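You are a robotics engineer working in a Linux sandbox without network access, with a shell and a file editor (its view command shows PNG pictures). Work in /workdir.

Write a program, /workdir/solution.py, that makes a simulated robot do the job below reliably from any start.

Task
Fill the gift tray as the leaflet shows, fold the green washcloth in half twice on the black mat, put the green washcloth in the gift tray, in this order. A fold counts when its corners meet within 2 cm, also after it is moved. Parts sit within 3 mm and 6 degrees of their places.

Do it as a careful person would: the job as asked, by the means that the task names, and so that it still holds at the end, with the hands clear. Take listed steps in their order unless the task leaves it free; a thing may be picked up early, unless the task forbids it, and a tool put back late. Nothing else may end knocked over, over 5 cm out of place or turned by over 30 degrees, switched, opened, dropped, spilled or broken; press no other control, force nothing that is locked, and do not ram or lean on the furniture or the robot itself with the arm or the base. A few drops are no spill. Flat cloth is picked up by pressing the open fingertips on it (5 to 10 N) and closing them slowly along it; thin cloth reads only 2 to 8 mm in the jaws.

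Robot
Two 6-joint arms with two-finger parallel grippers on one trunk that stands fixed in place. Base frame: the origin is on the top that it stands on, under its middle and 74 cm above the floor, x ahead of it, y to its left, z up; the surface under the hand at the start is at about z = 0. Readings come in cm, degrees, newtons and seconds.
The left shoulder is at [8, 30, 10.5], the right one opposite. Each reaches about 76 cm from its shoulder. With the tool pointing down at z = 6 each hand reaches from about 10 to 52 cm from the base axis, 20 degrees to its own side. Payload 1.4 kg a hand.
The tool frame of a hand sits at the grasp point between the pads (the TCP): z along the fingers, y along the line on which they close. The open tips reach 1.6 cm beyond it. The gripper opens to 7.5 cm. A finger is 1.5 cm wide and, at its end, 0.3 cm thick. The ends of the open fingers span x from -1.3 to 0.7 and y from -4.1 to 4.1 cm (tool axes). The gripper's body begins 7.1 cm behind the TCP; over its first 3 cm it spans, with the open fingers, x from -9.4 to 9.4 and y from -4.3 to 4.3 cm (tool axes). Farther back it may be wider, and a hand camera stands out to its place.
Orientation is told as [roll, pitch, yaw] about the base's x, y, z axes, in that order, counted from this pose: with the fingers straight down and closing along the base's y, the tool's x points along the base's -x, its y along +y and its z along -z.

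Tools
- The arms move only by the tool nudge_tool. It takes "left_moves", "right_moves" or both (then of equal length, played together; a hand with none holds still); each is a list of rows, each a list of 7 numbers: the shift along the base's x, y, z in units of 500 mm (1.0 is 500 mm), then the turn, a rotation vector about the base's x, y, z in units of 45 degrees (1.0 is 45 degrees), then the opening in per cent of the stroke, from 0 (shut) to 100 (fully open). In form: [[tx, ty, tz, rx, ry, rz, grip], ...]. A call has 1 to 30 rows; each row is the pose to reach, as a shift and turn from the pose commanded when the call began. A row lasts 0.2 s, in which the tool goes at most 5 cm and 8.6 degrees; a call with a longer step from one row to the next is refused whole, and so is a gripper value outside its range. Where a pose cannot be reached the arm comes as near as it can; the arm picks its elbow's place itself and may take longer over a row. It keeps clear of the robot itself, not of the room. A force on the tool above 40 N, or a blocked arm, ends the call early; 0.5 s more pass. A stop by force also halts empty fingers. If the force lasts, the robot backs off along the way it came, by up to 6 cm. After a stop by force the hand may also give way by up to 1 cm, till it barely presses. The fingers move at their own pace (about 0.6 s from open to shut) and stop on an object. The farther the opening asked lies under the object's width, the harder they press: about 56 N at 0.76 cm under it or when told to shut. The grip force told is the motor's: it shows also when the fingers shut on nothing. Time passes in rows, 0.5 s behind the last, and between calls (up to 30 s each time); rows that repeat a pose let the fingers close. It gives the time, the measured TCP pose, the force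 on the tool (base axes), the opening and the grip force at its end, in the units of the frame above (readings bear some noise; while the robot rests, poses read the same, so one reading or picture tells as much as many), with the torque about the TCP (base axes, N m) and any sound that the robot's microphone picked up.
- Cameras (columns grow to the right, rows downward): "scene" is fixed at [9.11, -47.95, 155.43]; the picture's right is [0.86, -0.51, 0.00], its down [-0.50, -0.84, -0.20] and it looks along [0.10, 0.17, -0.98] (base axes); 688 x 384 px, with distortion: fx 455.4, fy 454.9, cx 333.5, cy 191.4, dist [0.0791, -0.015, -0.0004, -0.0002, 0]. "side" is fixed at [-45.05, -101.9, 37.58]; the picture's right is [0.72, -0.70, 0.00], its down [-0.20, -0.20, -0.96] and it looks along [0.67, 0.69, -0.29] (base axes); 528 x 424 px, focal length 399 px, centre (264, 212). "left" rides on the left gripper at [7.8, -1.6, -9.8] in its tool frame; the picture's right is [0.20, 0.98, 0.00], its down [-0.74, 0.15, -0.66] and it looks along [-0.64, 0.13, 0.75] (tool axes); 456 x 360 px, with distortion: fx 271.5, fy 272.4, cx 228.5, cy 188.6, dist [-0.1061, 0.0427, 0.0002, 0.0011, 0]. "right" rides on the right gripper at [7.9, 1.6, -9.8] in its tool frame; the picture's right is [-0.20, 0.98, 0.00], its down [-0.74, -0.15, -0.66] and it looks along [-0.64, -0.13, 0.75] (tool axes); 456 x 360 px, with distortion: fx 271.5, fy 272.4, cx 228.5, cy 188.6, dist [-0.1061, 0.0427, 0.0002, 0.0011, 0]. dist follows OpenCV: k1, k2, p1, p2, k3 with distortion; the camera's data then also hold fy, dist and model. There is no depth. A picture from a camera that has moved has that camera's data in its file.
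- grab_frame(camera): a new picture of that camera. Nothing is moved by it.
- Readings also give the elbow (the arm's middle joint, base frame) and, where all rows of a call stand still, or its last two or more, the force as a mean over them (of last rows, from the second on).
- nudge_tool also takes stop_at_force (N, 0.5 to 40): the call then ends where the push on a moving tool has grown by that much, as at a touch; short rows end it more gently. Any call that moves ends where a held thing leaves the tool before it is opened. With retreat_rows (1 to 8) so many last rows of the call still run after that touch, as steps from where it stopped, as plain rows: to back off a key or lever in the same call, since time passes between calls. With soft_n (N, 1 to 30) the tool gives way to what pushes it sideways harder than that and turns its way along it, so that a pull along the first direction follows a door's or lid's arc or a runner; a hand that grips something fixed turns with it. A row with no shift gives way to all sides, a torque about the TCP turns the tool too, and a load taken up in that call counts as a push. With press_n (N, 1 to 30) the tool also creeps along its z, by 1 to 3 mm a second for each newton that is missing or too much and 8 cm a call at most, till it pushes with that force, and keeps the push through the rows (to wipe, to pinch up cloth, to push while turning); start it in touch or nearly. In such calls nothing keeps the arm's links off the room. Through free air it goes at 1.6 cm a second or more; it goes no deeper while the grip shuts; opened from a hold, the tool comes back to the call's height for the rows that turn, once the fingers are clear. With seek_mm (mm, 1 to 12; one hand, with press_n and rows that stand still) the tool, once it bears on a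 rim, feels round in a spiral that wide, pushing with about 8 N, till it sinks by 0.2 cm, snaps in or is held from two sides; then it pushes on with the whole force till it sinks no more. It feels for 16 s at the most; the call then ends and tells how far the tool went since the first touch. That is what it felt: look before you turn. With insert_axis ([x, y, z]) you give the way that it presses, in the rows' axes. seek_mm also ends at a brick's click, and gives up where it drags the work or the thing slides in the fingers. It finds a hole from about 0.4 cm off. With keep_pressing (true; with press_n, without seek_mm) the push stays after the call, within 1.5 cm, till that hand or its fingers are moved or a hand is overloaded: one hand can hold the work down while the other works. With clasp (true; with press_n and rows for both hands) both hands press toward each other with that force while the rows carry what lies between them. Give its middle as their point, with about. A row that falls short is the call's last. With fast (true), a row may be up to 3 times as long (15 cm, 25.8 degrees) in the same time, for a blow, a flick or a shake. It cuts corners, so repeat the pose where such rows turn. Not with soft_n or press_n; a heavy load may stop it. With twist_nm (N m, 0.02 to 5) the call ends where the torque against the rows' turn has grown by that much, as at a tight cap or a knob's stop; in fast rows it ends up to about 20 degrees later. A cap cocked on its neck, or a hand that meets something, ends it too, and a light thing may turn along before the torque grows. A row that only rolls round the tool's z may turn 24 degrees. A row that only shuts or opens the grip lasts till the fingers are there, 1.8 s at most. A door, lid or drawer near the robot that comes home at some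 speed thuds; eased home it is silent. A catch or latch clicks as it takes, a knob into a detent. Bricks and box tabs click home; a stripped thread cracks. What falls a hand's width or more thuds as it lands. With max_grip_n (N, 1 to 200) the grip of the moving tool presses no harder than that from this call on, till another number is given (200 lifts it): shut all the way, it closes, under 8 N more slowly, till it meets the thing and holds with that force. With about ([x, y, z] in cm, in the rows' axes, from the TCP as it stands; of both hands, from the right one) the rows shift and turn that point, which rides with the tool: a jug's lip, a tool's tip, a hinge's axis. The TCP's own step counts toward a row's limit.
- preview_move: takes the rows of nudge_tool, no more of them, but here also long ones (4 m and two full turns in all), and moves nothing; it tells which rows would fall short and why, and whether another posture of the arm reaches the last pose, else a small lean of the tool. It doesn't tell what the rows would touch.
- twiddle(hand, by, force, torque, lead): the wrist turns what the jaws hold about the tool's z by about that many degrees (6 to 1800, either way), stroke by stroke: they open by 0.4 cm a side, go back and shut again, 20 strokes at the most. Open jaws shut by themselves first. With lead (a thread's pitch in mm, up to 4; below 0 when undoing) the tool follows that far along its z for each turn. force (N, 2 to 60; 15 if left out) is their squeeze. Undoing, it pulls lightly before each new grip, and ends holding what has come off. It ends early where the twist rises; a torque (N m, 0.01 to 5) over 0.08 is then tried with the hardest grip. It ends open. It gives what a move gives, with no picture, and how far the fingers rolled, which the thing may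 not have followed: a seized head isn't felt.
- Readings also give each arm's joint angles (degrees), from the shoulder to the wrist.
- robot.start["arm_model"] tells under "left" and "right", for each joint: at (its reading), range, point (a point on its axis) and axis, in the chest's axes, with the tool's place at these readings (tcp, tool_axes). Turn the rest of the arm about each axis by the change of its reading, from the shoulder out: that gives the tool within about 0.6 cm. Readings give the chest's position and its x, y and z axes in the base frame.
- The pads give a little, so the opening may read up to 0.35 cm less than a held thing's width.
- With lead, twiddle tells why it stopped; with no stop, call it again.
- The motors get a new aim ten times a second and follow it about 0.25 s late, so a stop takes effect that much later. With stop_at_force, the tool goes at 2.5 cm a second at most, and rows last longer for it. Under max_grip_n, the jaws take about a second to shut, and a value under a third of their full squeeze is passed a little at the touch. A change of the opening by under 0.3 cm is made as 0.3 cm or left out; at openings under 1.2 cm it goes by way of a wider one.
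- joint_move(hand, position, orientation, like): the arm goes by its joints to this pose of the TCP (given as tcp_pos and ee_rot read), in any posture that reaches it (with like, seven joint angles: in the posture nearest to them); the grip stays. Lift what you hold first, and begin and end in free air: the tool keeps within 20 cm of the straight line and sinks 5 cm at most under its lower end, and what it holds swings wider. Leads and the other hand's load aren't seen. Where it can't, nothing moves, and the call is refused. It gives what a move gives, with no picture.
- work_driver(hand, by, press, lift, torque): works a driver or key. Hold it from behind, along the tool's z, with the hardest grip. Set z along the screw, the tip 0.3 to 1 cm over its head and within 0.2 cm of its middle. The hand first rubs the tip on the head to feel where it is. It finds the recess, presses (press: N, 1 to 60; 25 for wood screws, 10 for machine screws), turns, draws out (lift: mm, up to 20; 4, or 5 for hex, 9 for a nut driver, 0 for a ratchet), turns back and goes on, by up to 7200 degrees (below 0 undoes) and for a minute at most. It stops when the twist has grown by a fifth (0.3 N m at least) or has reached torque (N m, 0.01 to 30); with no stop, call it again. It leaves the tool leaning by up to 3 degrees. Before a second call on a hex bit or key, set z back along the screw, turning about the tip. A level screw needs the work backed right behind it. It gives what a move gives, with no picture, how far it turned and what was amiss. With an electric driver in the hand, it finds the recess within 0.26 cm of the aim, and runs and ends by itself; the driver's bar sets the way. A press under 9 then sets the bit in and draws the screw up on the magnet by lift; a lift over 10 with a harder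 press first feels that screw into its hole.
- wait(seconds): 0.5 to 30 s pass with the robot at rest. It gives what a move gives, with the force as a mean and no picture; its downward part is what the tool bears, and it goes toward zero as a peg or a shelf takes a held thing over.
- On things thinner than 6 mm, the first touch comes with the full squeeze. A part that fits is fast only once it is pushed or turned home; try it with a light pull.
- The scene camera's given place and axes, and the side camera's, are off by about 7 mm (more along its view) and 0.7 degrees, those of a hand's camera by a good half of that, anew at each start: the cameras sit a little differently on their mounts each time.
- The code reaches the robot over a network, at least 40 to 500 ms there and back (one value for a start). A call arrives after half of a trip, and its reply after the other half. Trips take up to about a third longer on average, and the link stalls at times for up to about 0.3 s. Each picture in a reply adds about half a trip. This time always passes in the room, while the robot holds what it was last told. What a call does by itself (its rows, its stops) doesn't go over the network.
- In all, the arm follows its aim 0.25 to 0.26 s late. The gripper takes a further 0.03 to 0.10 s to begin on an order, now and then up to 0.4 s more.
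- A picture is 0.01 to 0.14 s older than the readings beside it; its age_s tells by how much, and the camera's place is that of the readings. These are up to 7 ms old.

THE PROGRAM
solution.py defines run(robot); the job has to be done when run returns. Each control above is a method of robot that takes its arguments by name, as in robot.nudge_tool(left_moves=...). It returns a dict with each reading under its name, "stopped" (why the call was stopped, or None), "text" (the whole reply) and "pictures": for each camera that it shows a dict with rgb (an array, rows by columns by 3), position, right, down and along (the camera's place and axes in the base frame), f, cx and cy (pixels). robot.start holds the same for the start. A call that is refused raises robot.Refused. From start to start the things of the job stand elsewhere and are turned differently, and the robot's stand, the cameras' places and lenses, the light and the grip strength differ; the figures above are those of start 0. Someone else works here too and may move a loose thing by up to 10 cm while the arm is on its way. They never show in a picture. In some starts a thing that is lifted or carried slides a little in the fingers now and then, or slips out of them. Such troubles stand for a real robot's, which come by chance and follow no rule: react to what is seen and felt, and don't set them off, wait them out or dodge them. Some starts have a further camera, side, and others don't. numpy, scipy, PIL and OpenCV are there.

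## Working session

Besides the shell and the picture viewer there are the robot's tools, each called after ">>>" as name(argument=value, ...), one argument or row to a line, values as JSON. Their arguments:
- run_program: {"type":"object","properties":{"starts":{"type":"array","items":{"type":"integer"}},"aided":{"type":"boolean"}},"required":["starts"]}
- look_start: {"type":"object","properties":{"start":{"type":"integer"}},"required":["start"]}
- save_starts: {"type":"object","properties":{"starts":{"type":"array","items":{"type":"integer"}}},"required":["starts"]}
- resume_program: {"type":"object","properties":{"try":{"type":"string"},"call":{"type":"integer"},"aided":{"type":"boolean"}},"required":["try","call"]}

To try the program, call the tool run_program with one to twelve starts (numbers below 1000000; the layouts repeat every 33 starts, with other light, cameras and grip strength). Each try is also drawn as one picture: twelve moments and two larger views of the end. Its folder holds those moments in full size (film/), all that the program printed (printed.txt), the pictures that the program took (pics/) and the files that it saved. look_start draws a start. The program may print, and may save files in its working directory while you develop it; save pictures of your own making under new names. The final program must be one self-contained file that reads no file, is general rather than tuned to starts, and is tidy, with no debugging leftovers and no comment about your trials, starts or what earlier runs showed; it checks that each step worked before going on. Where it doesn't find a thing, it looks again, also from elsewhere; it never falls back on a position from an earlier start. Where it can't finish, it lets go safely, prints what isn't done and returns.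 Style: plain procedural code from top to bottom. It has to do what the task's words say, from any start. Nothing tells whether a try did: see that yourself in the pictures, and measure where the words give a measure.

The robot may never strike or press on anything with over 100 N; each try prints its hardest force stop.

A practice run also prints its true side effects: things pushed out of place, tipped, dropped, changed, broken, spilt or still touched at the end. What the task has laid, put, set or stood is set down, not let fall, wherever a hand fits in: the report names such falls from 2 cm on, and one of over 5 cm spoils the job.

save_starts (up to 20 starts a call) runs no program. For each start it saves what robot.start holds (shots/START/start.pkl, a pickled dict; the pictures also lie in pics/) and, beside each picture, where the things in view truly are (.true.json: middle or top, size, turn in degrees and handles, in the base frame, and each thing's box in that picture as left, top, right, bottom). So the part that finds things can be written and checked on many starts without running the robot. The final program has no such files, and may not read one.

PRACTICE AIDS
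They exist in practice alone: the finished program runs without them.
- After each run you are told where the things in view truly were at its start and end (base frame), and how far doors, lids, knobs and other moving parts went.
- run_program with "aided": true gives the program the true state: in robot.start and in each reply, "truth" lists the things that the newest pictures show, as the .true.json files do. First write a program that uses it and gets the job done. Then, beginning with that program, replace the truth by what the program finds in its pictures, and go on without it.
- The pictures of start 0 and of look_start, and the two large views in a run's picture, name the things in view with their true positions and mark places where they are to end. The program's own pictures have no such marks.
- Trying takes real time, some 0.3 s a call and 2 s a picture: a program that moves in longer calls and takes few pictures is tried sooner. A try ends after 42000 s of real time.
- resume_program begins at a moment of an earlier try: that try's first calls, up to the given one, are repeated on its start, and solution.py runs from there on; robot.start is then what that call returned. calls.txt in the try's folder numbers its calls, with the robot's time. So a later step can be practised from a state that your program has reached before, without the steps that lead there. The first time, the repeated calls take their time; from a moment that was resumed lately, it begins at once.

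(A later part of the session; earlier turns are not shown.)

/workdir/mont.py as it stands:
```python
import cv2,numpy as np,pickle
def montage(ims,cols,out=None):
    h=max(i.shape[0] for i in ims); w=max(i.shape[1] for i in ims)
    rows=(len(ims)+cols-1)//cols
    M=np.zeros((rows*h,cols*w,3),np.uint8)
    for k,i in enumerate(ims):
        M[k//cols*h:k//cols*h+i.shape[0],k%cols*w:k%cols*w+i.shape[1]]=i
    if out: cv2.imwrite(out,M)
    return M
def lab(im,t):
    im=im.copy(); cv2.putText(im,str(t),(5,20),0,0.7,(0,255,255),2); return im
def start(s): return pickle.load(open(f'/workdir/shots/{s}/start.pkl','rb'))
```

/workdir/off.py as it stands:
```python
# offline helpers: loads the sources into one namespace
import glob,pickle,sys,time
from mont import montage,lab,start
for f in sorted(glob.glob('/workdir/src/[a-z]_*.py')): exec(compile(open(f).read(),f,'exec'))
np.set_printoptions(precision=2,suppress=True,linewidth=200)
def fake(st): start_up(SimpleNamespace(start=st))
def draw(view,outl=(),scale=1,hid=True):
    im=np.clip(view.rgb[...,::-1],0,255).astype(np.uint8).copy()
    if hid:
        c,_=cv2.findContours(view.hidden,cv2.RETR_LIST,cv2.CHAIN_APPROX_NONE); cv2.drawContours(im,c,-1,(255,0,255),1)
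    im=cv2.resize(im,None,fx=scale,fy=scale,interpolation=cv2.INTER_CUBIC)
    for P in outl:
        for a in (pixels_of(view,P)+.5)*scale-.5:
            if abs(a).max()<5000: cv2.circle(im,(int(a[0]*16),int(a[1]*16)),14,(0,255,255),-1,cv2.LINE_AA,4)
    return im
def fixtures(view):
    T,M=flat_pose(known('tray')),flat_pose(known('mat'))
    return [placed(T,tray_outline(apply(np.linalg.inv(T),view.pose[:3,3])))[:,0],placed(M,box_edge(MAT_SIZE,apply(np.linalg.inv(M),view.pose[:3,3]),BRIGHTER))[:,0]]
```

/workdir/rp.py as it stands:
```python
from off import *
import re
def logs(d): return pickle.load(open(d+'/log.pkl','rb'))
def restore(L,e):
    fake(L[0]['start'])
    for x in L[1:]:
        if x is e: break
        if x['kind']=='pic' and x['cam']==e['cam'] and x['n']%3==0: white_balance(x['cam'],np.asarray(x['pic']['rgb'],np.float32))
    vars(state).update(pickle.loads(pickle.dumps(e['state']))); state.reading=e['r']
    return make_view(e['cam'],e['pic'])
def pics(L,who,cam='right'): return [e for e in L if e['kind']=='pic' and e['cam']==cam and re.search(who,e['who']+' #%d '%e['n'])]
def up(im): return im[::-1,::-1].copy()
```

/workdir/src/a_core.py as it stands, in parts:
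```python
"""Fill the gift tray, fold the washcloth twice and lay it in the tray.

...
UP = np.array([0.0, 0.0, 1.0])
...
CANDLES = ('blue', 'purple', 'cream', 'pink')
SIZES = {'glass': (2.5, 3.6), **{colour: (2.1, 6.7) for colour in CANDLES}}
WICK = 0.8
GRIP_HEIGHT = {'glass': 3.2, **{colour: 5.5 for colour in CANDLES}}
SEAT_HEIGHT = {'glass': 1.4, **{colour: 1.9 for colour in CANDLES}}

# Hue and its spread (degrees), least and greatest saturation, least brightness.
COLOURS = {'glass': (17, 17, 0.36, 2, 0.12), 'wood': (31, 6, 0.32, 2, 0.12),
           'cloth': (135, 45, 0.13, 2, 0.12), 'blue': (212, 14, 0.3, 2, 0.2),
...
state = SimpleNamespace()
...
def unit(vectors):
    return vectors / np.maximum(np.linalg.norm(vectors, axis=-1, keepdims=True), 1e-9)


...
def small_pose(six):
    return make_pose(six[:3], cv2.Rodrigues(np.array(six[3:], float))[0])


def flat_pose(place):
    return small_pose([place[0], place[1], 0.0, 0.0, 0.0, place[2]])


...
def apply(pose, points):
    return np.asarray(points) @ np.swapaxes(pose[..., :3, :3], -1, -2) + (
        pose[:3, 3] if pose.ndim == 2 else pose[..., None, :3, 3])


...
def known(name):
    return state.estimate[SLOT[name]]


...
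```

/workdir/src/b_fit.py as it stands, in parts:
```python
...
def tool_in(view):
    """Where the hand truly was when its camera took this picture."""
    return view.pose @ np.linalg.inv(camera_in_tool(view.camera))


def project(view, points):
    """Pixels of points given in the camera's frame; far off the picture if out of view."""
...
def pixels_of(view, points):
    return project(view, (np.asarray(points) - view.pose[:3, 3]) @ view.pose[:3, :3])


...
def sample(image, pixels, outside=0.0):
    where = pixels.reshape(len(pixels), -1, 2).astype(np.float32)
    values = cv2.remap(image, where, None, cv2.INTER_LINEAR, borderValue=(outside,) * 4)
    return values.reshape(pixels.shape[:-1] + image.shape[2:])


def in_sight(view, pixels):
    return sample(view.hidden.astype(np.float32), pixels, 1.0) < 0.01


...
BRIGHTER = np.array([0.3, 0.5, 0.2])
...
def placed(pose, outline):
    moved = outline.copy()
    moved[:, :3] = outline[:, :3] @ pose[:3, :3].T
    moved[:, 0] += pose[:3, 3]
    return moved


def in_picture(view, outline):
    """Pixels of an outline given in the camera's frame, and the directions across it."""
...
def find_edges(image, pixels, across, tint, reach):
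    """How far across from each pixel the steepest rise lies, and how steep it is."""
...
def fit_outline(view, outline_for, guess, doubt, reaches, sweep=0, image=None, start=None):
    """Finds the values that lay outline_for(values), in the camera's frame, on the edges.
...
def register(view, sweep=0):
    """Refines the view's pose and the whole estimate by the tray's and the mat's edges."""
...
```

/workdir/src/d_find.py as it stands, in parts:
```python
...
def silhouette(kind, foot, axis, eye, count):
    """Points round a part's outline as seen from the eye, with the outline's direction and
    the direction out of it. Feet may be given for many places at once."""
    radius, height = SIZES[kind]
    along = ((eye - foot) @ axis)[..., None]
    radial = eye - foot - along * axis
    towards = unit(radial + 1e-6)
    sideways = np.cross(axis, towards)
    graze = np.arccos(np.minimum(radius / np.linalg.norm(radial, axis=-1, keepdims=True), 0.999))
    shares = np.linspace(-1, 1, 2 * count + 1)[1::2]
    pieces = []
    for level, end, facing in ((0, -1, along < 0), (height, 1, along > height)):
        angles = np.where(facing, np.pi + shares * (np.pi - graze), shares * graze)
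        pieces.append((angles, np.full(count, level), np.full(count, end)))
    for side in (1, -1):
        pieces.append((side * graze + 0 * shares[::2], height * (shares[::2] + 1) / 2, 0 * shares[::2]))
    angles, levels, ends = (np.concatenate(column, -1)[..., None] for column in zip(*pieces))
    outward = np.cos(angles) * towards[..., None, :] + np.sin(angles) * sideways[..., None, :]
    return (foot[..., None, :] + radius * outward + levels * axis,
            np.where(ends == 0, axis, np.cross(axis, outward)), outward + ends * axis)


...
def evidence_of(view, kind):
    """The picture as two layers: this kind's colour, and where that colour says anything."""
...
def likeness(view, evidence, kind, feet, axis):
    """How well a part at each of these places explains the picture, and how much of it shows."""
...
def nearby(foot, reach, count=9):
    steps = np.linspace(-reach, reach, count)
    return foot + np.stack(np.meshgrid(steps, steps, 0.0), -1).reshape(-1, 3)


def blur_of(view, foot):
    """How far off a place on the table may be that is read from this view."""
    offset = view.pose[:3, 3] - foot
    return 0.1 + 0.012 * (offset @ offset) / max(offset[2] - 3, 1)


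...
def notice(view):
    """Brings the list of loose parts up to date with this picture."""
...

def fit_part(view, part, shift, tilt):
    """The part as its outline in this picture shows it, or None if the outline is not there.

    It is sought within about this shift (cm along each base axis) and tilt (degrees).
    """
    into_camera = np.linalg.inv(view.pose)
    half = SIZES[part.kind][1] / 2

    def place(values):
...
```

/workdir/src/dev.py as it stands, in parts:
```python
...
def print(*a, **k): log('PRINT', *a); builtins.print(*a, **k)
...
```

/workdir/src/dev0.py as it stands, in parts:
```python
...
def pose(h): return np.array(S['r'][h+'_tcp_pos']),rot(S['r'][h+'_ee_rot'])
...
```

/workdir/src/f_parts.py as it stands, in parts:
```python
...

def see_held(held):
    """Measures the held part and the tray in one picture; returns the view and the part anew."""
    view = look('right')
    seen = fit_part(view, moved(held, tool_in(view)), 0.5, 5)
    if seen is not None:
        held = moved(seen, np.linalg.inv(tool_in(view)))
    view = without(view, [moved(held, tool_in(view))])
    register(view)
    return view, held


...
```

View /workdir/v/a.png

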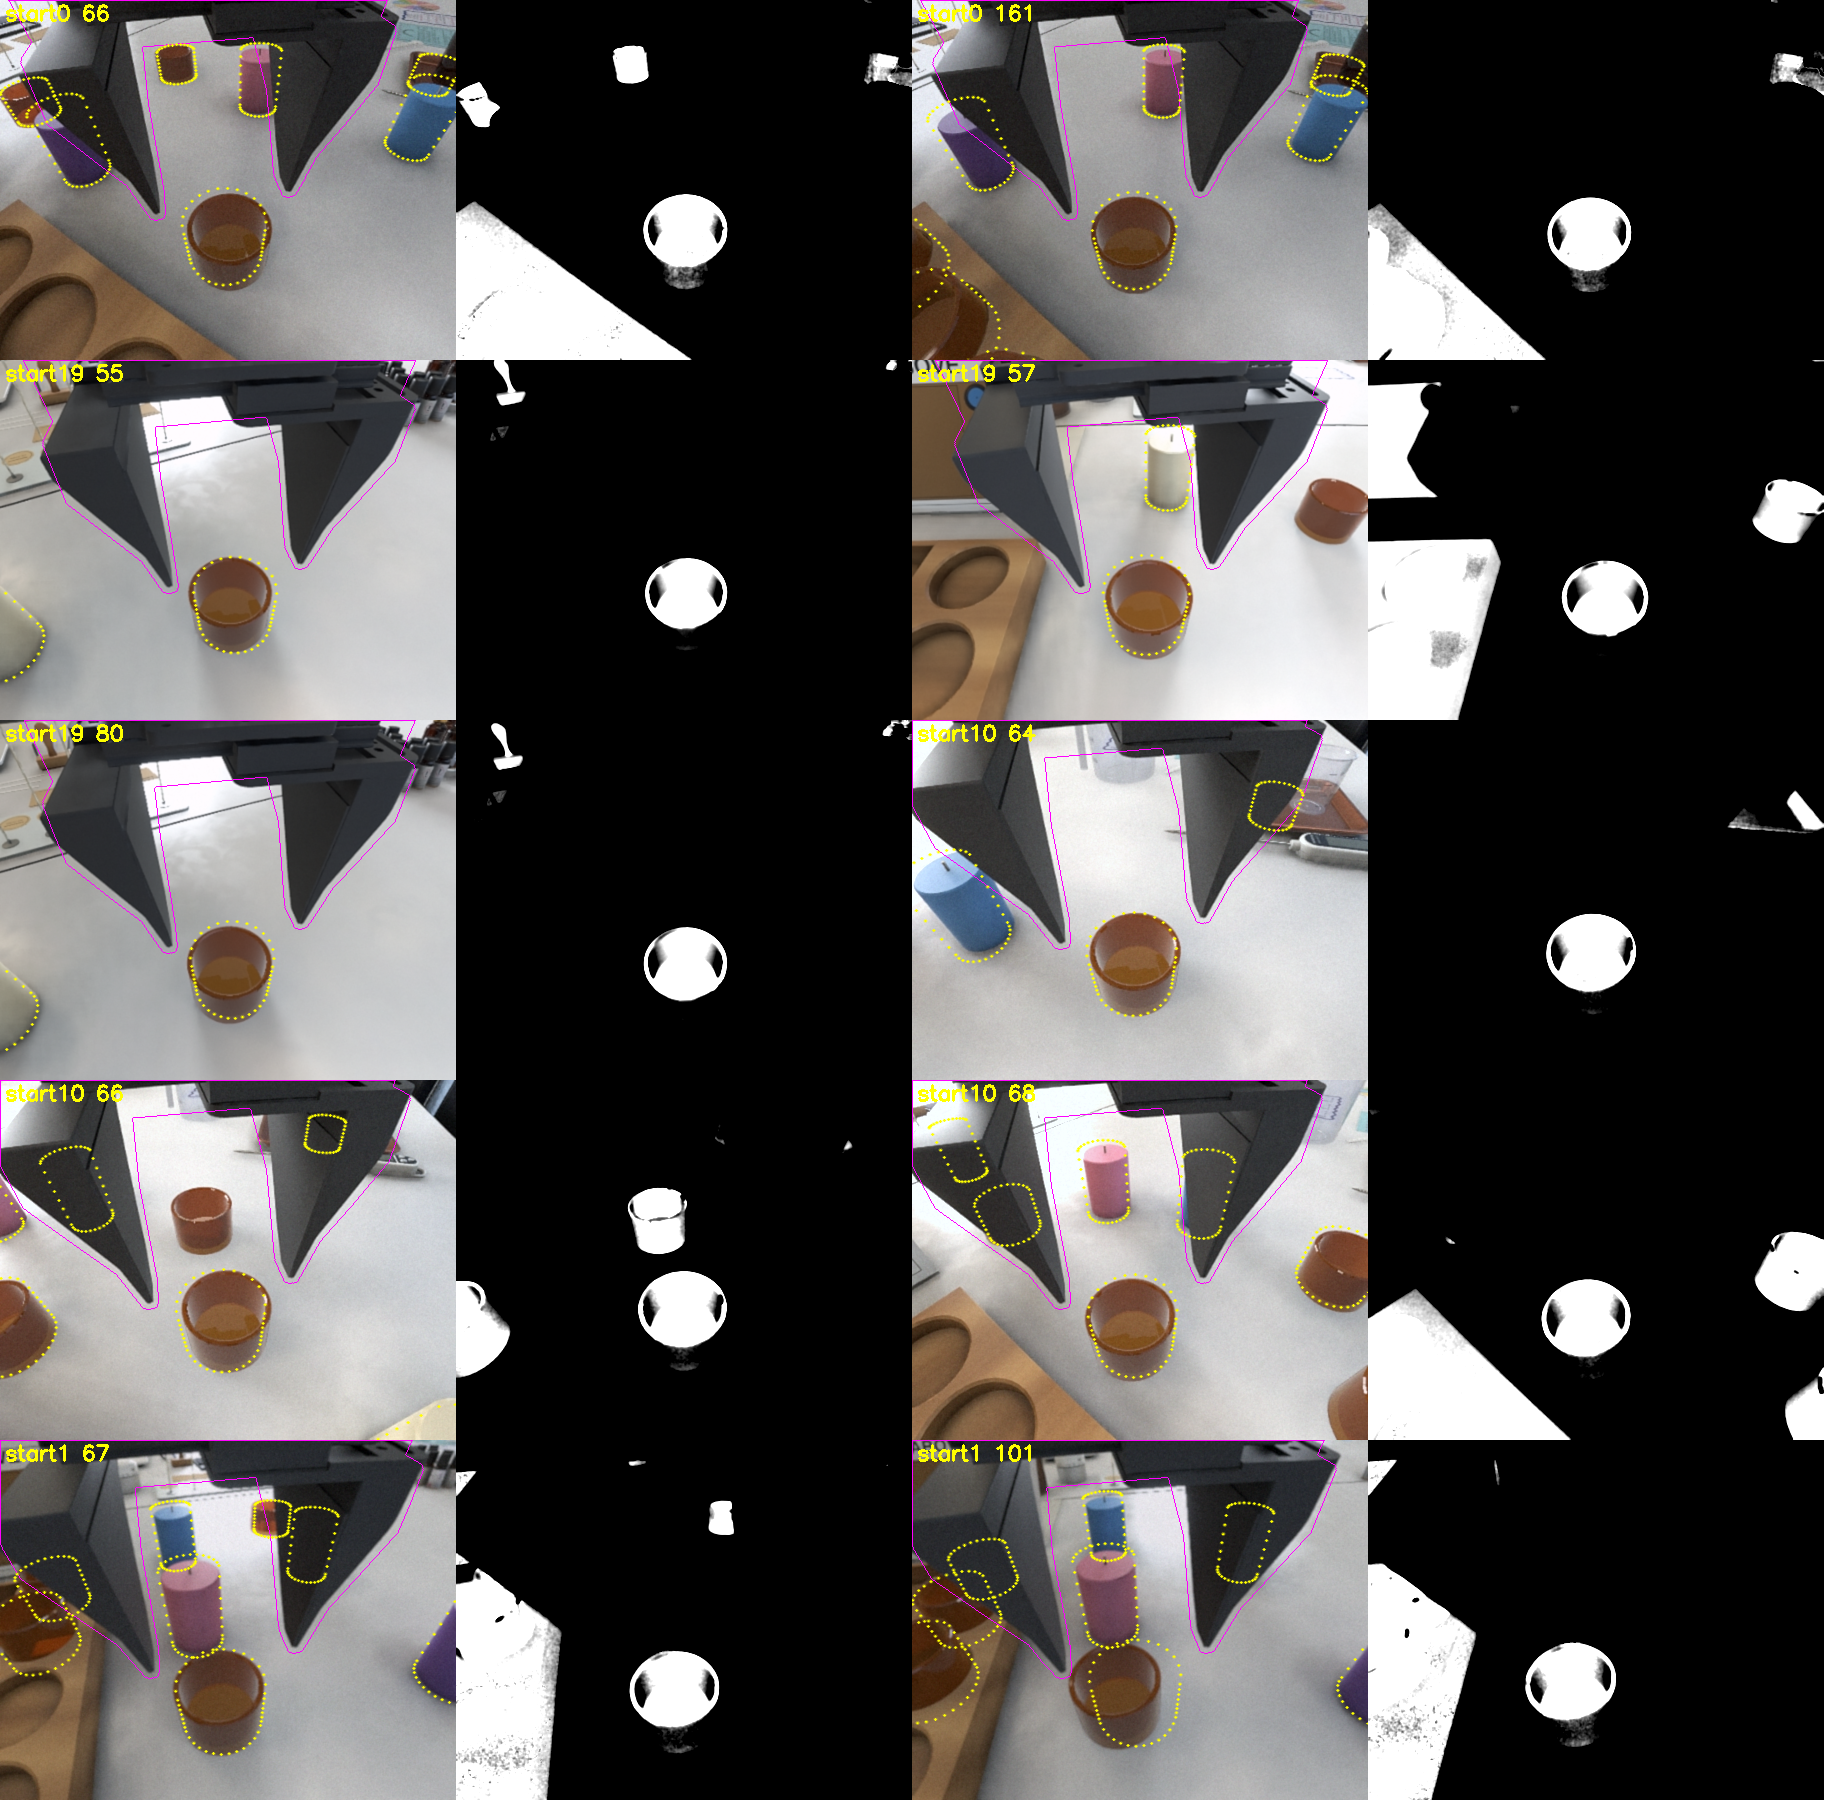

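```bash
cd /workdir && cat > t16.py <<'E'
from rp import *
R={}
for d in ('runs/011_start0','runs/011_start19','runs/011_start10','runs/011_start1'):
    L=logs(d)
    for e in pics(L,'look_from|take'):
        v=restore(L,e)
        if not register(v) or v.fit.count<70: continue
        tr=[t for t in e['truth'] if t['name']=='gift tray']
        if not tr: continue
        tr=tr[0]; G=flat_pose(known('tray'))@np.linalg.inv(flat_pose([*tr['centre'][:2],np.radians(tr['yaw']+90)]))
        for t in e['truth']:
            if 'votive' not in t['name'] or t['centre'][2]>3.5 or ('glass' in t['name'] and t['centre'][2]>1.9): continue
            k=t['name'].split()[0].replace('votive','glass'); c=apply(G,np.r_[t['centre'][:2],0])
            if blur_of(v,c)>.65: continue
            base=(2.5,3.6) if k=='glass' else (2.1,6.0); inv=np.linalg.inv(v.pose)
            def ol(t):
                def f(x):
                    SIZES[k]=(x[2],x[3]); rows=silhouette(k,c+[x[0],x[1],0],UP,v.pose[:3,3],30)
                    return placed(inv,np.stack([*rows,np.broadcast_to(t,rows[0].shape)],1))
                return f
            x=np.r_[0,0,base]
            for reach in ((8,5,3),(3,2,2)):
                px,ac=in_picture(v,ol(BRIGHTER)(x))
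                i,o=(sample(cv2.blur(v.rgb,(3,3)),px+s*ac) for s in (-reach[0],reach[0]))
                f=fit_outline(v,ol(unit(o-i)),np.r_[0,0,base],np.diag([.5,.5,.3,.5])**2,reach,start=x); x=f.values
            if f.count>78: R.setdefault('glass' if k=='glass' else 'candle',[]).append(np.r_[x,f.share])
for k,a in R.items(): print(k,len(a)); print(np.percentile(a,[10,25,50,75,90],axis=0).round(3))
import collections
print(collections.Counter(round(e['r']['right_finger_gap'],2) for d in ('runs/011_start0','runs/011_start1') for e in pics(logs(d),'see_held')))
E
python3 t16.py
```

```text
Traceback (most recent call last):
  File "/workdir/t16.py", line 10, in <module>
    tr=tr[0]; G=flat_pose(known('tray'))@np.linalg.inv(flat_pose([*tr['centre'][:2],np.radians(tr['yaw']+90)]))
                                                                   ~~^^^^^^^^^^
KeyError: 'centre'
```

```bash
cd /workdir && sed -i "s/if t\['name'\]=='gift tray'\]/if t['name']=='gift tray' and 'centre' in t]/" t16.py && python3 t16.py
```

```text
glass 29
[[-0.09 -0.13  2.45  3.42  0.89]
 [-0.08 -0.1   2.48  3.47  0.9 ]
 [-0.05 -0.06  2.48  3.55  0.92]
 [ 0.01 -0.03  2.5   3.63  0.97]
 [ 0.06 -0.01  2.51  3.65  0.98]]
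Counter({4.88: 15, 4.92: 13, 4.07: 12, 4.03: 8, 4.84: 5, 4.93: 5, 4.04: 5, 4.02: 4, 4.91: 3, 4.85: 3, 4.83: 3, 4.05: 3, 4.86: 1})
```

```bash
cd /workdir && sed -i "s/if f.count>78/if f.count>55/; s/if blur_of(v,c)>.65/if blur_of(v,c)>.8/; s/v.fit.count<70/v.fit.count<45/" t16.py && python3 t16.py; python3 - <<'E'
from rp import *
L=logs('runs/011_start0'); e=pics(L,'take')[-1]
print([t for t in e['truth'] if 'votive' in t['name']][:3])
E
```

```text
glass 74
[[-0.1  -0.16  2.45  3.24  0.81]
 [-0.07 -0.1   2.47  3.44  0.84]
 [-0.01 -0.06  2.48  3.51  0.91]
 [ 0.05 -0.02  2.5   3.55  0.97]
 [ 0.08  0.07  2.51  3.63  1.  ]]
candle 24
[[-0.07 -0.11  1.99  5.86  0.75]
 [ 0.01 -0.07  2.02  5.87  0.84]
 [ 0.07  0.03  2.05  5.9   0.91]
 [ 0.1   0.07  2.05  6.26  1.  ]
 [ 0.13  0.12  2.05  6.46  1.  ]]
Counter({4.88: 15, 4.92: 13, 4.07: 12, 4.03: 8, 4.84: 5, 4.93: 5, 4.04: 5, 4.02: 4, 4.91: 3, 4.85: 3, 4.83: 3, 4.05: 3, 4.86: 1})
[{'name': 'votive glass', 'centre': [38.2, -42.2, 3.4], 'size': [5.0, 5.0, 3.6], 'yaw': -144.0, 'tilt': 0, 'foot_top_z': [1.6, 5.2]}, {'name': 'pink votive candle', 'centre': [33.8, -69.8, 3.4], 'size': [4.2, 4.2, 6.7], 'yaw': -14.0, 'tilt': 0, 'foot_top_z': [0.0, 6.7]}, {'name': 'votive glass', 'centre': [20.3, -40.9, 3.4], 'size': [5.0, 5.0, 3.6], 'yaw': 30.0, 'tilt': 0, 'foot_top_z': [1.6, 5.2]}]
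```

```bash
cd /workdir && python3 - <<'E'
def sub(f,a,b):
    s=open(f).read(); assert a in s,(f,a); open(f,'w').write(s.replace(a,b))
sub('src/a_core.py',"SIZES = {'glass': (2.5, 3.6), **{colour: (2.1, 6.7) for colour in CANDLES}}","SIZES = {'glass': (2.49, 3.56), **{colour: (2.06, 5.9) for colour in CANDLES}}")
sub('src/a_core.py',"colour: 5.5 for","colour: 5.2 for")
sub('src/a_core.py',"{'glass': 1.4, **{colour: 1.9 for","{'glass': 1.6, **{colour: 2.15 for")
sub('src/a_core.py',"'glass': (17, 17, 0.36, 2, 0.12)","'glass': (15, 17, 0.2, 2, 0.12)")
s=open('src/d_find.py').read(); s=s[:s.index('def fit_part(')]
s+='''def fit_part(view, part, ways):
    """The part as its outline in this picture shows it, or None if the outline is not there.

    Each of the ways is a shift and a turn about its top by which the part may well be off.
    """
    into_camera = np.linalg.inv(view.pose)
    height = SIZES[part.kind][1]

    def place(values):
        axis = small_pose(values @ ways)[:3, :3] @ part.axis
        return part.foot + height * (part.axis - axis) + values @ ways[:, :3], axis

    def outline_with(tints):
        def outline_for(values):
            rows = silhouette(part.kind, *place(values), view.pose[:3, 3], 30)
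            return placed(into_camera, np.stack([*rows, np.broadcast_to(tints, rows[0].shape)], 1))
        return outline_for

    soft = cv2.GaussianBlur(view.rgb, (0, 0), 1.2)
    plain, zero = outline_with(BRIGHTER), np.zeros(len(ways))
    draws = np.random.default_rng(0).normal(size=(3000, len(ways)))
    values = zero
    for spread in (1.2, 0.3):
        pixels, across = in_picture(view, plain(values))
        effect = np.stack([project(view, plain(values + step)[:, 0]) - pixels for step in 0.01 * np.eye(len(ways))], -1)
        tried = pixels + np.moveaxis(effect @ draws.T * spread / 0.01, -1, 0)
        steps = np.linalg.norm(sample(soft, tried + 1.5 * across) - sample(soft, tried - 1.5 * across), axis=-1)
        scores = (np.minimum(steps, 20) / 20 * in_sight(view, tried)).sum(1)
        options = values + spread * draws
        values = options[(scores - 1.0 * (options ** 2).sum(1)).argmax()]
    pixels, across = in_picture(view, plain(values))
    tints = unit(sample(soft, pixels + 2.5 * across) - sample(soft, pixels - 2.5 * across))
    fit = fit_outline(view, outline_with(tints), zero, np.eye(len(ways)), (2.5, 2, 2), start=values)
    if fit.count < 30 or fit.share < 0.65:
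        return None
    foot, axis = place(fit.values)
    return SimpleNamespace(**{**vars(part), 'foot': foot, 'axis': axis, 'share': fit.share})


'''
open('src/d_find.py','w').write(s)
E
cat > t17.py <<'E'
from rp import *
STAND=np.diag([.8,.8,.3,0,0,0])[:3]
for d in ('runs/011_start0','runs/011_start19','runs/011_start10','runs/011_start1'):
    L=logs(d); R=[]; ims=[]
    for e in pics(L,'^take'):
        v=restore(L,e); register(v); T=tool_in(v); c=apply(T,[0,0,6])
        p=min(state.parts,key=lambda p:np.linalg.norm(p.foot-c)); t=time.time(); f=fit_part(v,p,STAND); t=time.time()-t
        g=fit_part(v,SimpleNamespace(**{**vars(p),'foot':p.foot+[.7,-.8,0]}),STAND)
        sc=likeness(v,evidence_of(v,p.kind),p.kind,nearby(p.foot,1),UP)[0].max()
        R.append(f"{e['n']}{p.kind[:2]}{sc:.1f}"+(f" z{f.foot[2]:.2f} s{f.share:.2f}" if f else ' NONE')+('' if f and g and np.linalg.norm(f.foot-g.foot)<.12 else ' DIFF'))
    print(d,' | '.join(R),'%.2f'%t)
E
python3 t17.py
```

```text
runs/011_start0 66gl0.8 z-0.16 s0.84 | 68gl0.9 z-0.10 s0.81 | 83gl0.9 z0.15 s0.97 | 104gl0.7 z0.54 s0.71 | 122gl0.9 z0.25 s0.98 | 139gl0.7 z0.47 s0.72 | 161gl0.9 z-0.12 s0.82 | 165gl0.9 z-0.10 s0.80 | 186bl0.4 z0.06 s0.99 | 188bl0.9 z0.05 s0.99 | 205pu0.9 z0.05 s1.00 | 221cr0.9 z0.39 s0.69 | 240pi0.9 z0.08 s0.98 0.05
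runs/011_start19 55gl0.8 z0.02 s0.83 | 57gl0.8 z-0.06 s0.81 | 59gl0.8 z-0.07 s0.81 | 80gl0.8 z-0.04 s0.81 | 82gl0.8 z-0.08 s0.83 | 86gl0.8 z-0.43 s0.71 | 90gl0.8 z-0.39 s0.69 | 94gl0.8 z-0.40 s0.69 | 98gl0.8 z-0.43 s0.72 | 102gl0.8 z-0.41 s0.70 | 106gl0.8 z-0.24 s0.82 | 110gl0.8 z-0.26 s0.73 | 114gl0.8 z-0.30 s0.76 0.06
runs/011_start10 64gl0.8 z0.05 s0.69 | 66gl0.8 z0.02 s0.78 | 68gl0.8 z-0.12 s0.70 | 70gl0.8 z0.03 s0.72 | 72gl0.9 z0.06 s0.73 | 94gl0.8 z0.00 s0.70 | 114gl0.8 z-0.02 s0.81 | 116gl0.7 NONE DIFF | 138gl0.0 NONE DIFF | 140gl0.8 z0.01 s0.79 DIFF | 160bl0.9 z0.16 s0.99 | 178pu0.9 z0.52 s0.88 DIFF | 180pu0.6 NONE DIFF | 182pu0.9 NONE DIFF | 184pu0.6 z0.41 s0.80 | 186pu0.9 NONE DIFF | 188pu0.6 z0.54 s0.80 DIFF | 190pu0.9 z0.50 s0.91 | 210pu0.9 z0.66 s1.00 | 225cr0.7 z-0.05 s0.71 | 227cr0.9 NONE DIFF | 242pi0.9 z0.13 s0.89 0.06
runs/011_start1 28gl0.8 NONE DIFF | 49gl0.8 z0.18 s0.78 | 67gl0.9 z0.04 s0.77 | 69gl0.9 z0.35 s0.98 | 84gl0.6 z0.50 s0.80 | 101gl0.9 z0.05 s0.82 | 105gl0.9 z-0.00 s0.77 | 126bl0.9 z0.11 s0.98 | 144pu0.9 z0.24 s1.00 | 162cr0.9 z0.52 s0.69 | 178pi0.9 z0.10 s0.89 0.06
```

```bash
cd /workdir && cat > t18.py <<'E'
from rp import *
STAND=np.diag([.8,.8,.3,0,0,0])[:3]
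ims=[]
for s,n in ((0,104),(0,221),(19,90),(10,64),(10,116),(10,138),(10,182),(10,190),(10,227),(1,28),(1,84),(1,162)):
    L=logs(f'runs/011_start{s}'); e=pics(L,f'#{n} ')[0]
    v=restore(L,e); register(v); T=tool_in(v); c=apply(T,[0,0,6])
    p=min(state.parts,key=lambda p:np.linalg.norm(p.foot-c)); f=fit_part(v,p,STAND) or p
    o=silhouette(f.kind,f.foot,f.axis,v.pose[:3,3],12)[0]; q=pixels_of(v,o).mean(0).astype(int); im=draw(v,[o],3,False)
    ims.append(lab(up(cv2.getRectSubPix(im,(460,480),(float(q[0]*3),float(q[1]*3)))),f'{s} {n} {f is not p}'))
montage(ims,4,'v/a.png')
E
python3 t18.py
```

```text
(no output)
```

View /workdir/v/a.png

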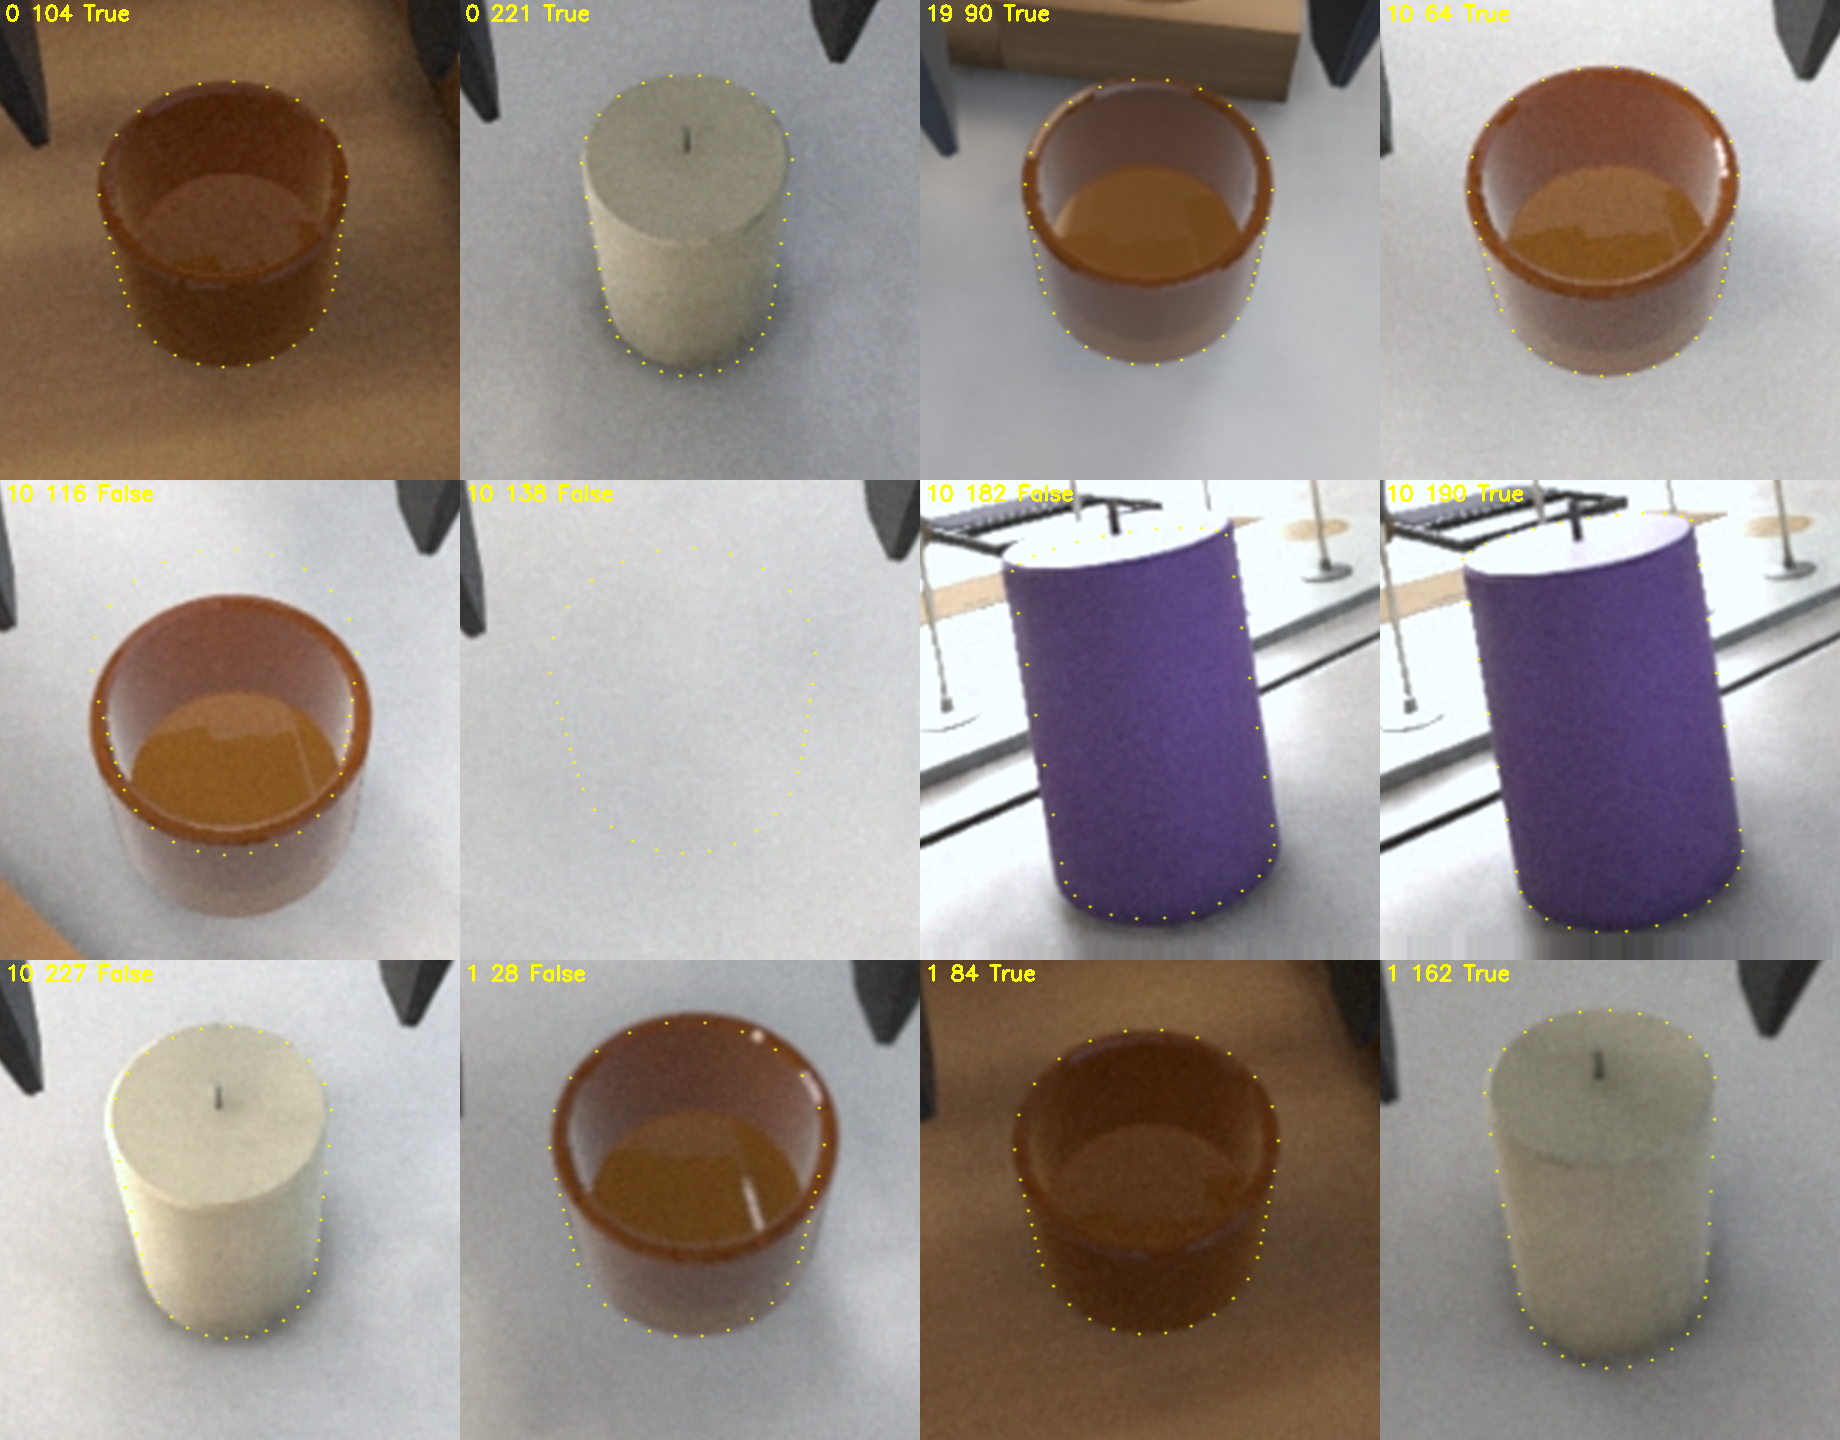

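```bash
cd /workdir && python3 - <<'E'
def sub(f,a,b):
    s=open(f).read(); assert a in s,(f,a); open(f,'w').write(s.replace(a,b))
sub('src/a_core.py',"WICK = 0.8\n","WICK, LIP = 0.8, 0.07\n")
sub('src/d_find.py',"    return (foot[..., None, :] + radius * outward + levels * axis,","    radii = radius + LIP * (kind == 'glass') * (ends > 0)\n    return (foot[..., None, :] + radii * outward + levels * axis,")
sub('src/d_find.py',"def fit_part(",'''def colourful(view):
    """The picture as brightness, redness and yellowness, with shadows played down."""
    red, green, blue = np.moveaxis(view.rgb, -1, 0)
    grey = cv2.GaussianBlur((red + green + blue) / 3, (0, 0), 1) + 20
    return np.dstack([0.3 * (red + green + blue) / 3, 150 * (red - green) / grey, 150 * (green - blue) / grey])


def fit_part(''')
sub('src/d_find.py',"    soft = cv2.GaussianBlur(view.rgb, (0, 0), 1.2)\n    plain","    image = colourful(view)\n    soft = cv2.GaussianBlur(image, (0, 0), 1.2)\n    plain")
sub('src/d_find.py',"(2.5, 2, 2), start=values)","(2.5, 2, 2),\n                      image=image, start=values)")
E
cat > t19.py <<'E'
from rp import *
import off
STAND=np.vstack([np.diag([.8,.8,.3,0,0,0])[:3],[0,0,0,.015,0,0],[0,0,0,0,.015,0]])
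D=[]
for d in ('runs/011_start0','runs/011_start19','runs/011_start10','runs/011_start1'):
    L=logs(d)
    for e in pics(L,'^take'):
        v=restore(L,e); ok=register(v); c=apply(tool_in(v),[0,0,6]); notice(v)
        p=min(state.parts,key=lambda p:np.linalg.norm(p.foot-c))
        if np.linalg.norm(p.foot[:2]-c[:2])<4: D.append((d[14:],e['n'],v,p,ok))
G=fit_part.__globals__
for r,h,lip in ((2.49,3.56,0),(2.44,3.56,.07),(2.44,3.56,.11),(2.47,3.56,.07),(2.47,3.48,.07),(2.44,3.48,.07),(2.42,3.5,.11),(2.46,3.52,.04)):
    G['LIP']=lip; SIZES['glass']=(r,h); F=[(fit_part(v,p,STAND),p) for s,n,v,p,ok in D if p.kind=='glass']
    a=np.array([(f.share,f.foot[2]-p.foot[2]) for f,p in F if f]); print(r,h,lip,len(F)-len(a),a.mean(0),a.std(0))
for r,h in ((2.06,5.9),(2.06,5.8),(2.06,6),(2.1,5.9),(2.1,6)):
    for k in CANDLES: SIZES[k]=(r,h)
    F=[(fit_part(v,p,STAND),p) for s,n,v,p,ok in D if p.kind!='glass']
    print(r,h,*[f"{p.kind[:2]}"+(f"{f.foot[2]-p.foot[2]:.2f}/{f.share:.2f}" if f else '--') for f,p in F])
E
python3 t19.py
```

```text
2.49 3.56 0 0 [ 0.8  -0.16] [0.06 0.15]
2.44 3.56 0.07 0 [ 0.77 -0.11] [0.08 0.15]
2.44 3.56 0.11 2 [ 0.74 -0.2 ] [0.09 0.15]
2.47 3.56 0.07 0 [ 0.77 -0.24] [0.08 0.15]
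2.47 3.48 0.07 0 [ 0.77 -0.13] [0.08 0.16]
2.44 3.48 0.07 0 [ 0.77 -0.01] [0.08 0.16]
2.42 3.5 0.11 2 [ 0.74 -0.04] [0.09 0.15]
2.46 3.52 0.04 0 [ 0.78 -0.08] [0.07 0.15]
2.06 5.9 bl-0.06/1.00 bl0.04/1.00 pu-0.03/1.00 cr0.08/0.97 pi0.07/1.00 bl0.13/1.00 pu0.50/0.88 pu-- pu0.41/0.70 pu0.44/0.79 pu0.34/0.72 pu0.47/0.81 pu0.15/1.00 cr0.09/0.92 cr0.09/0.89 pi0.11/1.00 bl0.05/1.00 pu0.17/1.00 cr0.26/0.93 pi0.06/1.00
2.06 5.8 bl0.07/1.00 bl0.15/1.00 pu0.07/1.00 cr0.20/0.99 pi0.19/1.00 bl0.25/1.00 pu0.35/0.71 pu-- pu0.29/0.70 pu0.48/0.80 pu0.31/0.71 pu0.34/0.72 pu0.25/1.00 cr0.17/0.91 cr0.18/0.88 pi0.23/1.00 bl0.16/1.00 pu0.29/1.00 cr0.40/0.91 pi0.17/1.00
2.06 6 bl-0.19/1.00 bl-0.07/1.00 pu-0.14/1.00 cr-0.03/0.96 pi-0.06/1.00 bl0.01/1.00 pu0.40/0.90 pu-- pu0.43/0.71 pu0.52/0.76 pu0.32/0.88 pu0.36/0.80 pu0.04/1.00 cr0.00/0.91 cr-0.11/0.79 pi-0.02/1.00 bl-0.06/1.00 pu0.06/0.99 cr0.12/0.91 pi-0.05/1.00
2.1 5.9 bl-0.26/1.00 bl-0.18/1.00 pu-0.25/1.00 cr-0.12/1.00 pi-0.11/1.00 bl-0.06/1.00 pu0.45/0.88 pu-- pu0.27/0.72 pu0.29/0.78 pu0.24/0.71 pu0.40/0.80 pu-0.07/1.00 cr-0.10/0.92 cr-0.08/0.90 pi-0.08/1.00 bl-0.16/1.00 pu-0.02/1.00 cr0.13/0.90 pi-0.16/1.00
2.1 6 bl-0.39/1.00 bl-0.28/1.00 pu-0.36/1.00 cr-0.24/0.99 pi-0.24/1.00 bl-0.17/1.00 pu0.34/0.89 pu-- pu0.30/0.71 pu0.44/0.72 pu0.27/0.92 pu0.28/0.81 pu-0.18/1.00 cr-0.17/0.93 cr-0.22/0.82 pi-0.20/1.00 bl-0.27/1.00 pu-0.13/1.00 cr0.00/0.91 pi-0.27/1.00
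```

```bash
cd /workdir && cat > t20.py <<'E'
exec(open('t19.py').read().split('for r,h,lip')[0])
G['LIP']=0; SIZES['glass']=(2.49,3.56); O=[]; ims=[]
for s,n,v,p,ok in D:
    if p.kind!='glass': continue
    f=fit_part(v,p,STAND); rows=silhouette('glass',f.foot,f.axis,v.pose[:3,3],30)
    px,ac=in_picture(v,placed(np.linalg.inv(v.pose),np.stack([*rows,rows[0]],1)))
    im=colourful(v); soft=cv2.GaussianBlur(im,(0,0),1.2); t=unit(sample(soft,px+2.5*ac)-sample(soft,px-2.5*ac))
    o,sl=find_edges(cv2.GaussianBlur(im,(0,0),.7),px,ac,t,3); O.append(np.c_[o,sl])
    if len(ims)<4 and n%7==0 or n==104:
        q=px.mean(0); a=draw(v,[],6,False)
        for x in px+o[:,None]*ac: cv2.circle(a,tuple(((x+.5)*6-.5).round().astype(int).tolist()),2,(0,255,0),-1)
        for x in px: cv2.circle(a,tuple(((x+.5)*6-.5).round().astype(int).tolist()),1,(0,255,255),-1)
        ims.append(up(cv2.getRectSubPix(a,(620,720),(float(q[0]*6),float(q[1]*6)))))
O=np.array(O); m=np.median(O,0)
for name,sl in (('bottom',slice(0,30,2)),('top',slice(30,60,2)),('side',slice(60,75)),('side',slice(75,90))): print(name,m[sl,0].round(1),m[sl,1].round(0))
montage(ims[:3],3,'v/a.png')
E
python3 t20.py
```

```text
bottom [ 0.8  0.1  0.1  0.  -0.  -0.1 -0.  -0.1 -0.1 -0.   0.   0.1  0.2  0.2  0.5] [ 4.  4.  6.  7.  9. 10. 11. 12. 11. 11. 10.  8.  6.  5.  4.]
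top [ 0.   0.   0.  -0.2 -0.3 -0.2 -0.1 -0.1 -0.   0.1  0.  -0.   0.1  0.   0. ] [31. 27. 26. 25. 28. 24. 25. 24. 20. 17. 20. 23. 22. 23. 30.]
side [ 1.   1.   1.1  1.1 -1.1 -3.5 -3.5 -3.5 -2.6 -1.8 -1.1 -0.6 -0.2 -0.   0.1] [ 5.  5.  5.  5.  5.  6.  9. 16. 21. 24. 26. 28. 30. 31. 31.]
side [ 1.   1.   1.   0.4 -3.5 -3.5 -3.5 -3.5 -2.7 -1.8 -1.1 -0.6 -0.3  0.   0.1] [ 4.  4.  4.  4.  5.  7. 13. 20. 23. 25. 26. 29. 30. 30. 30.]
```

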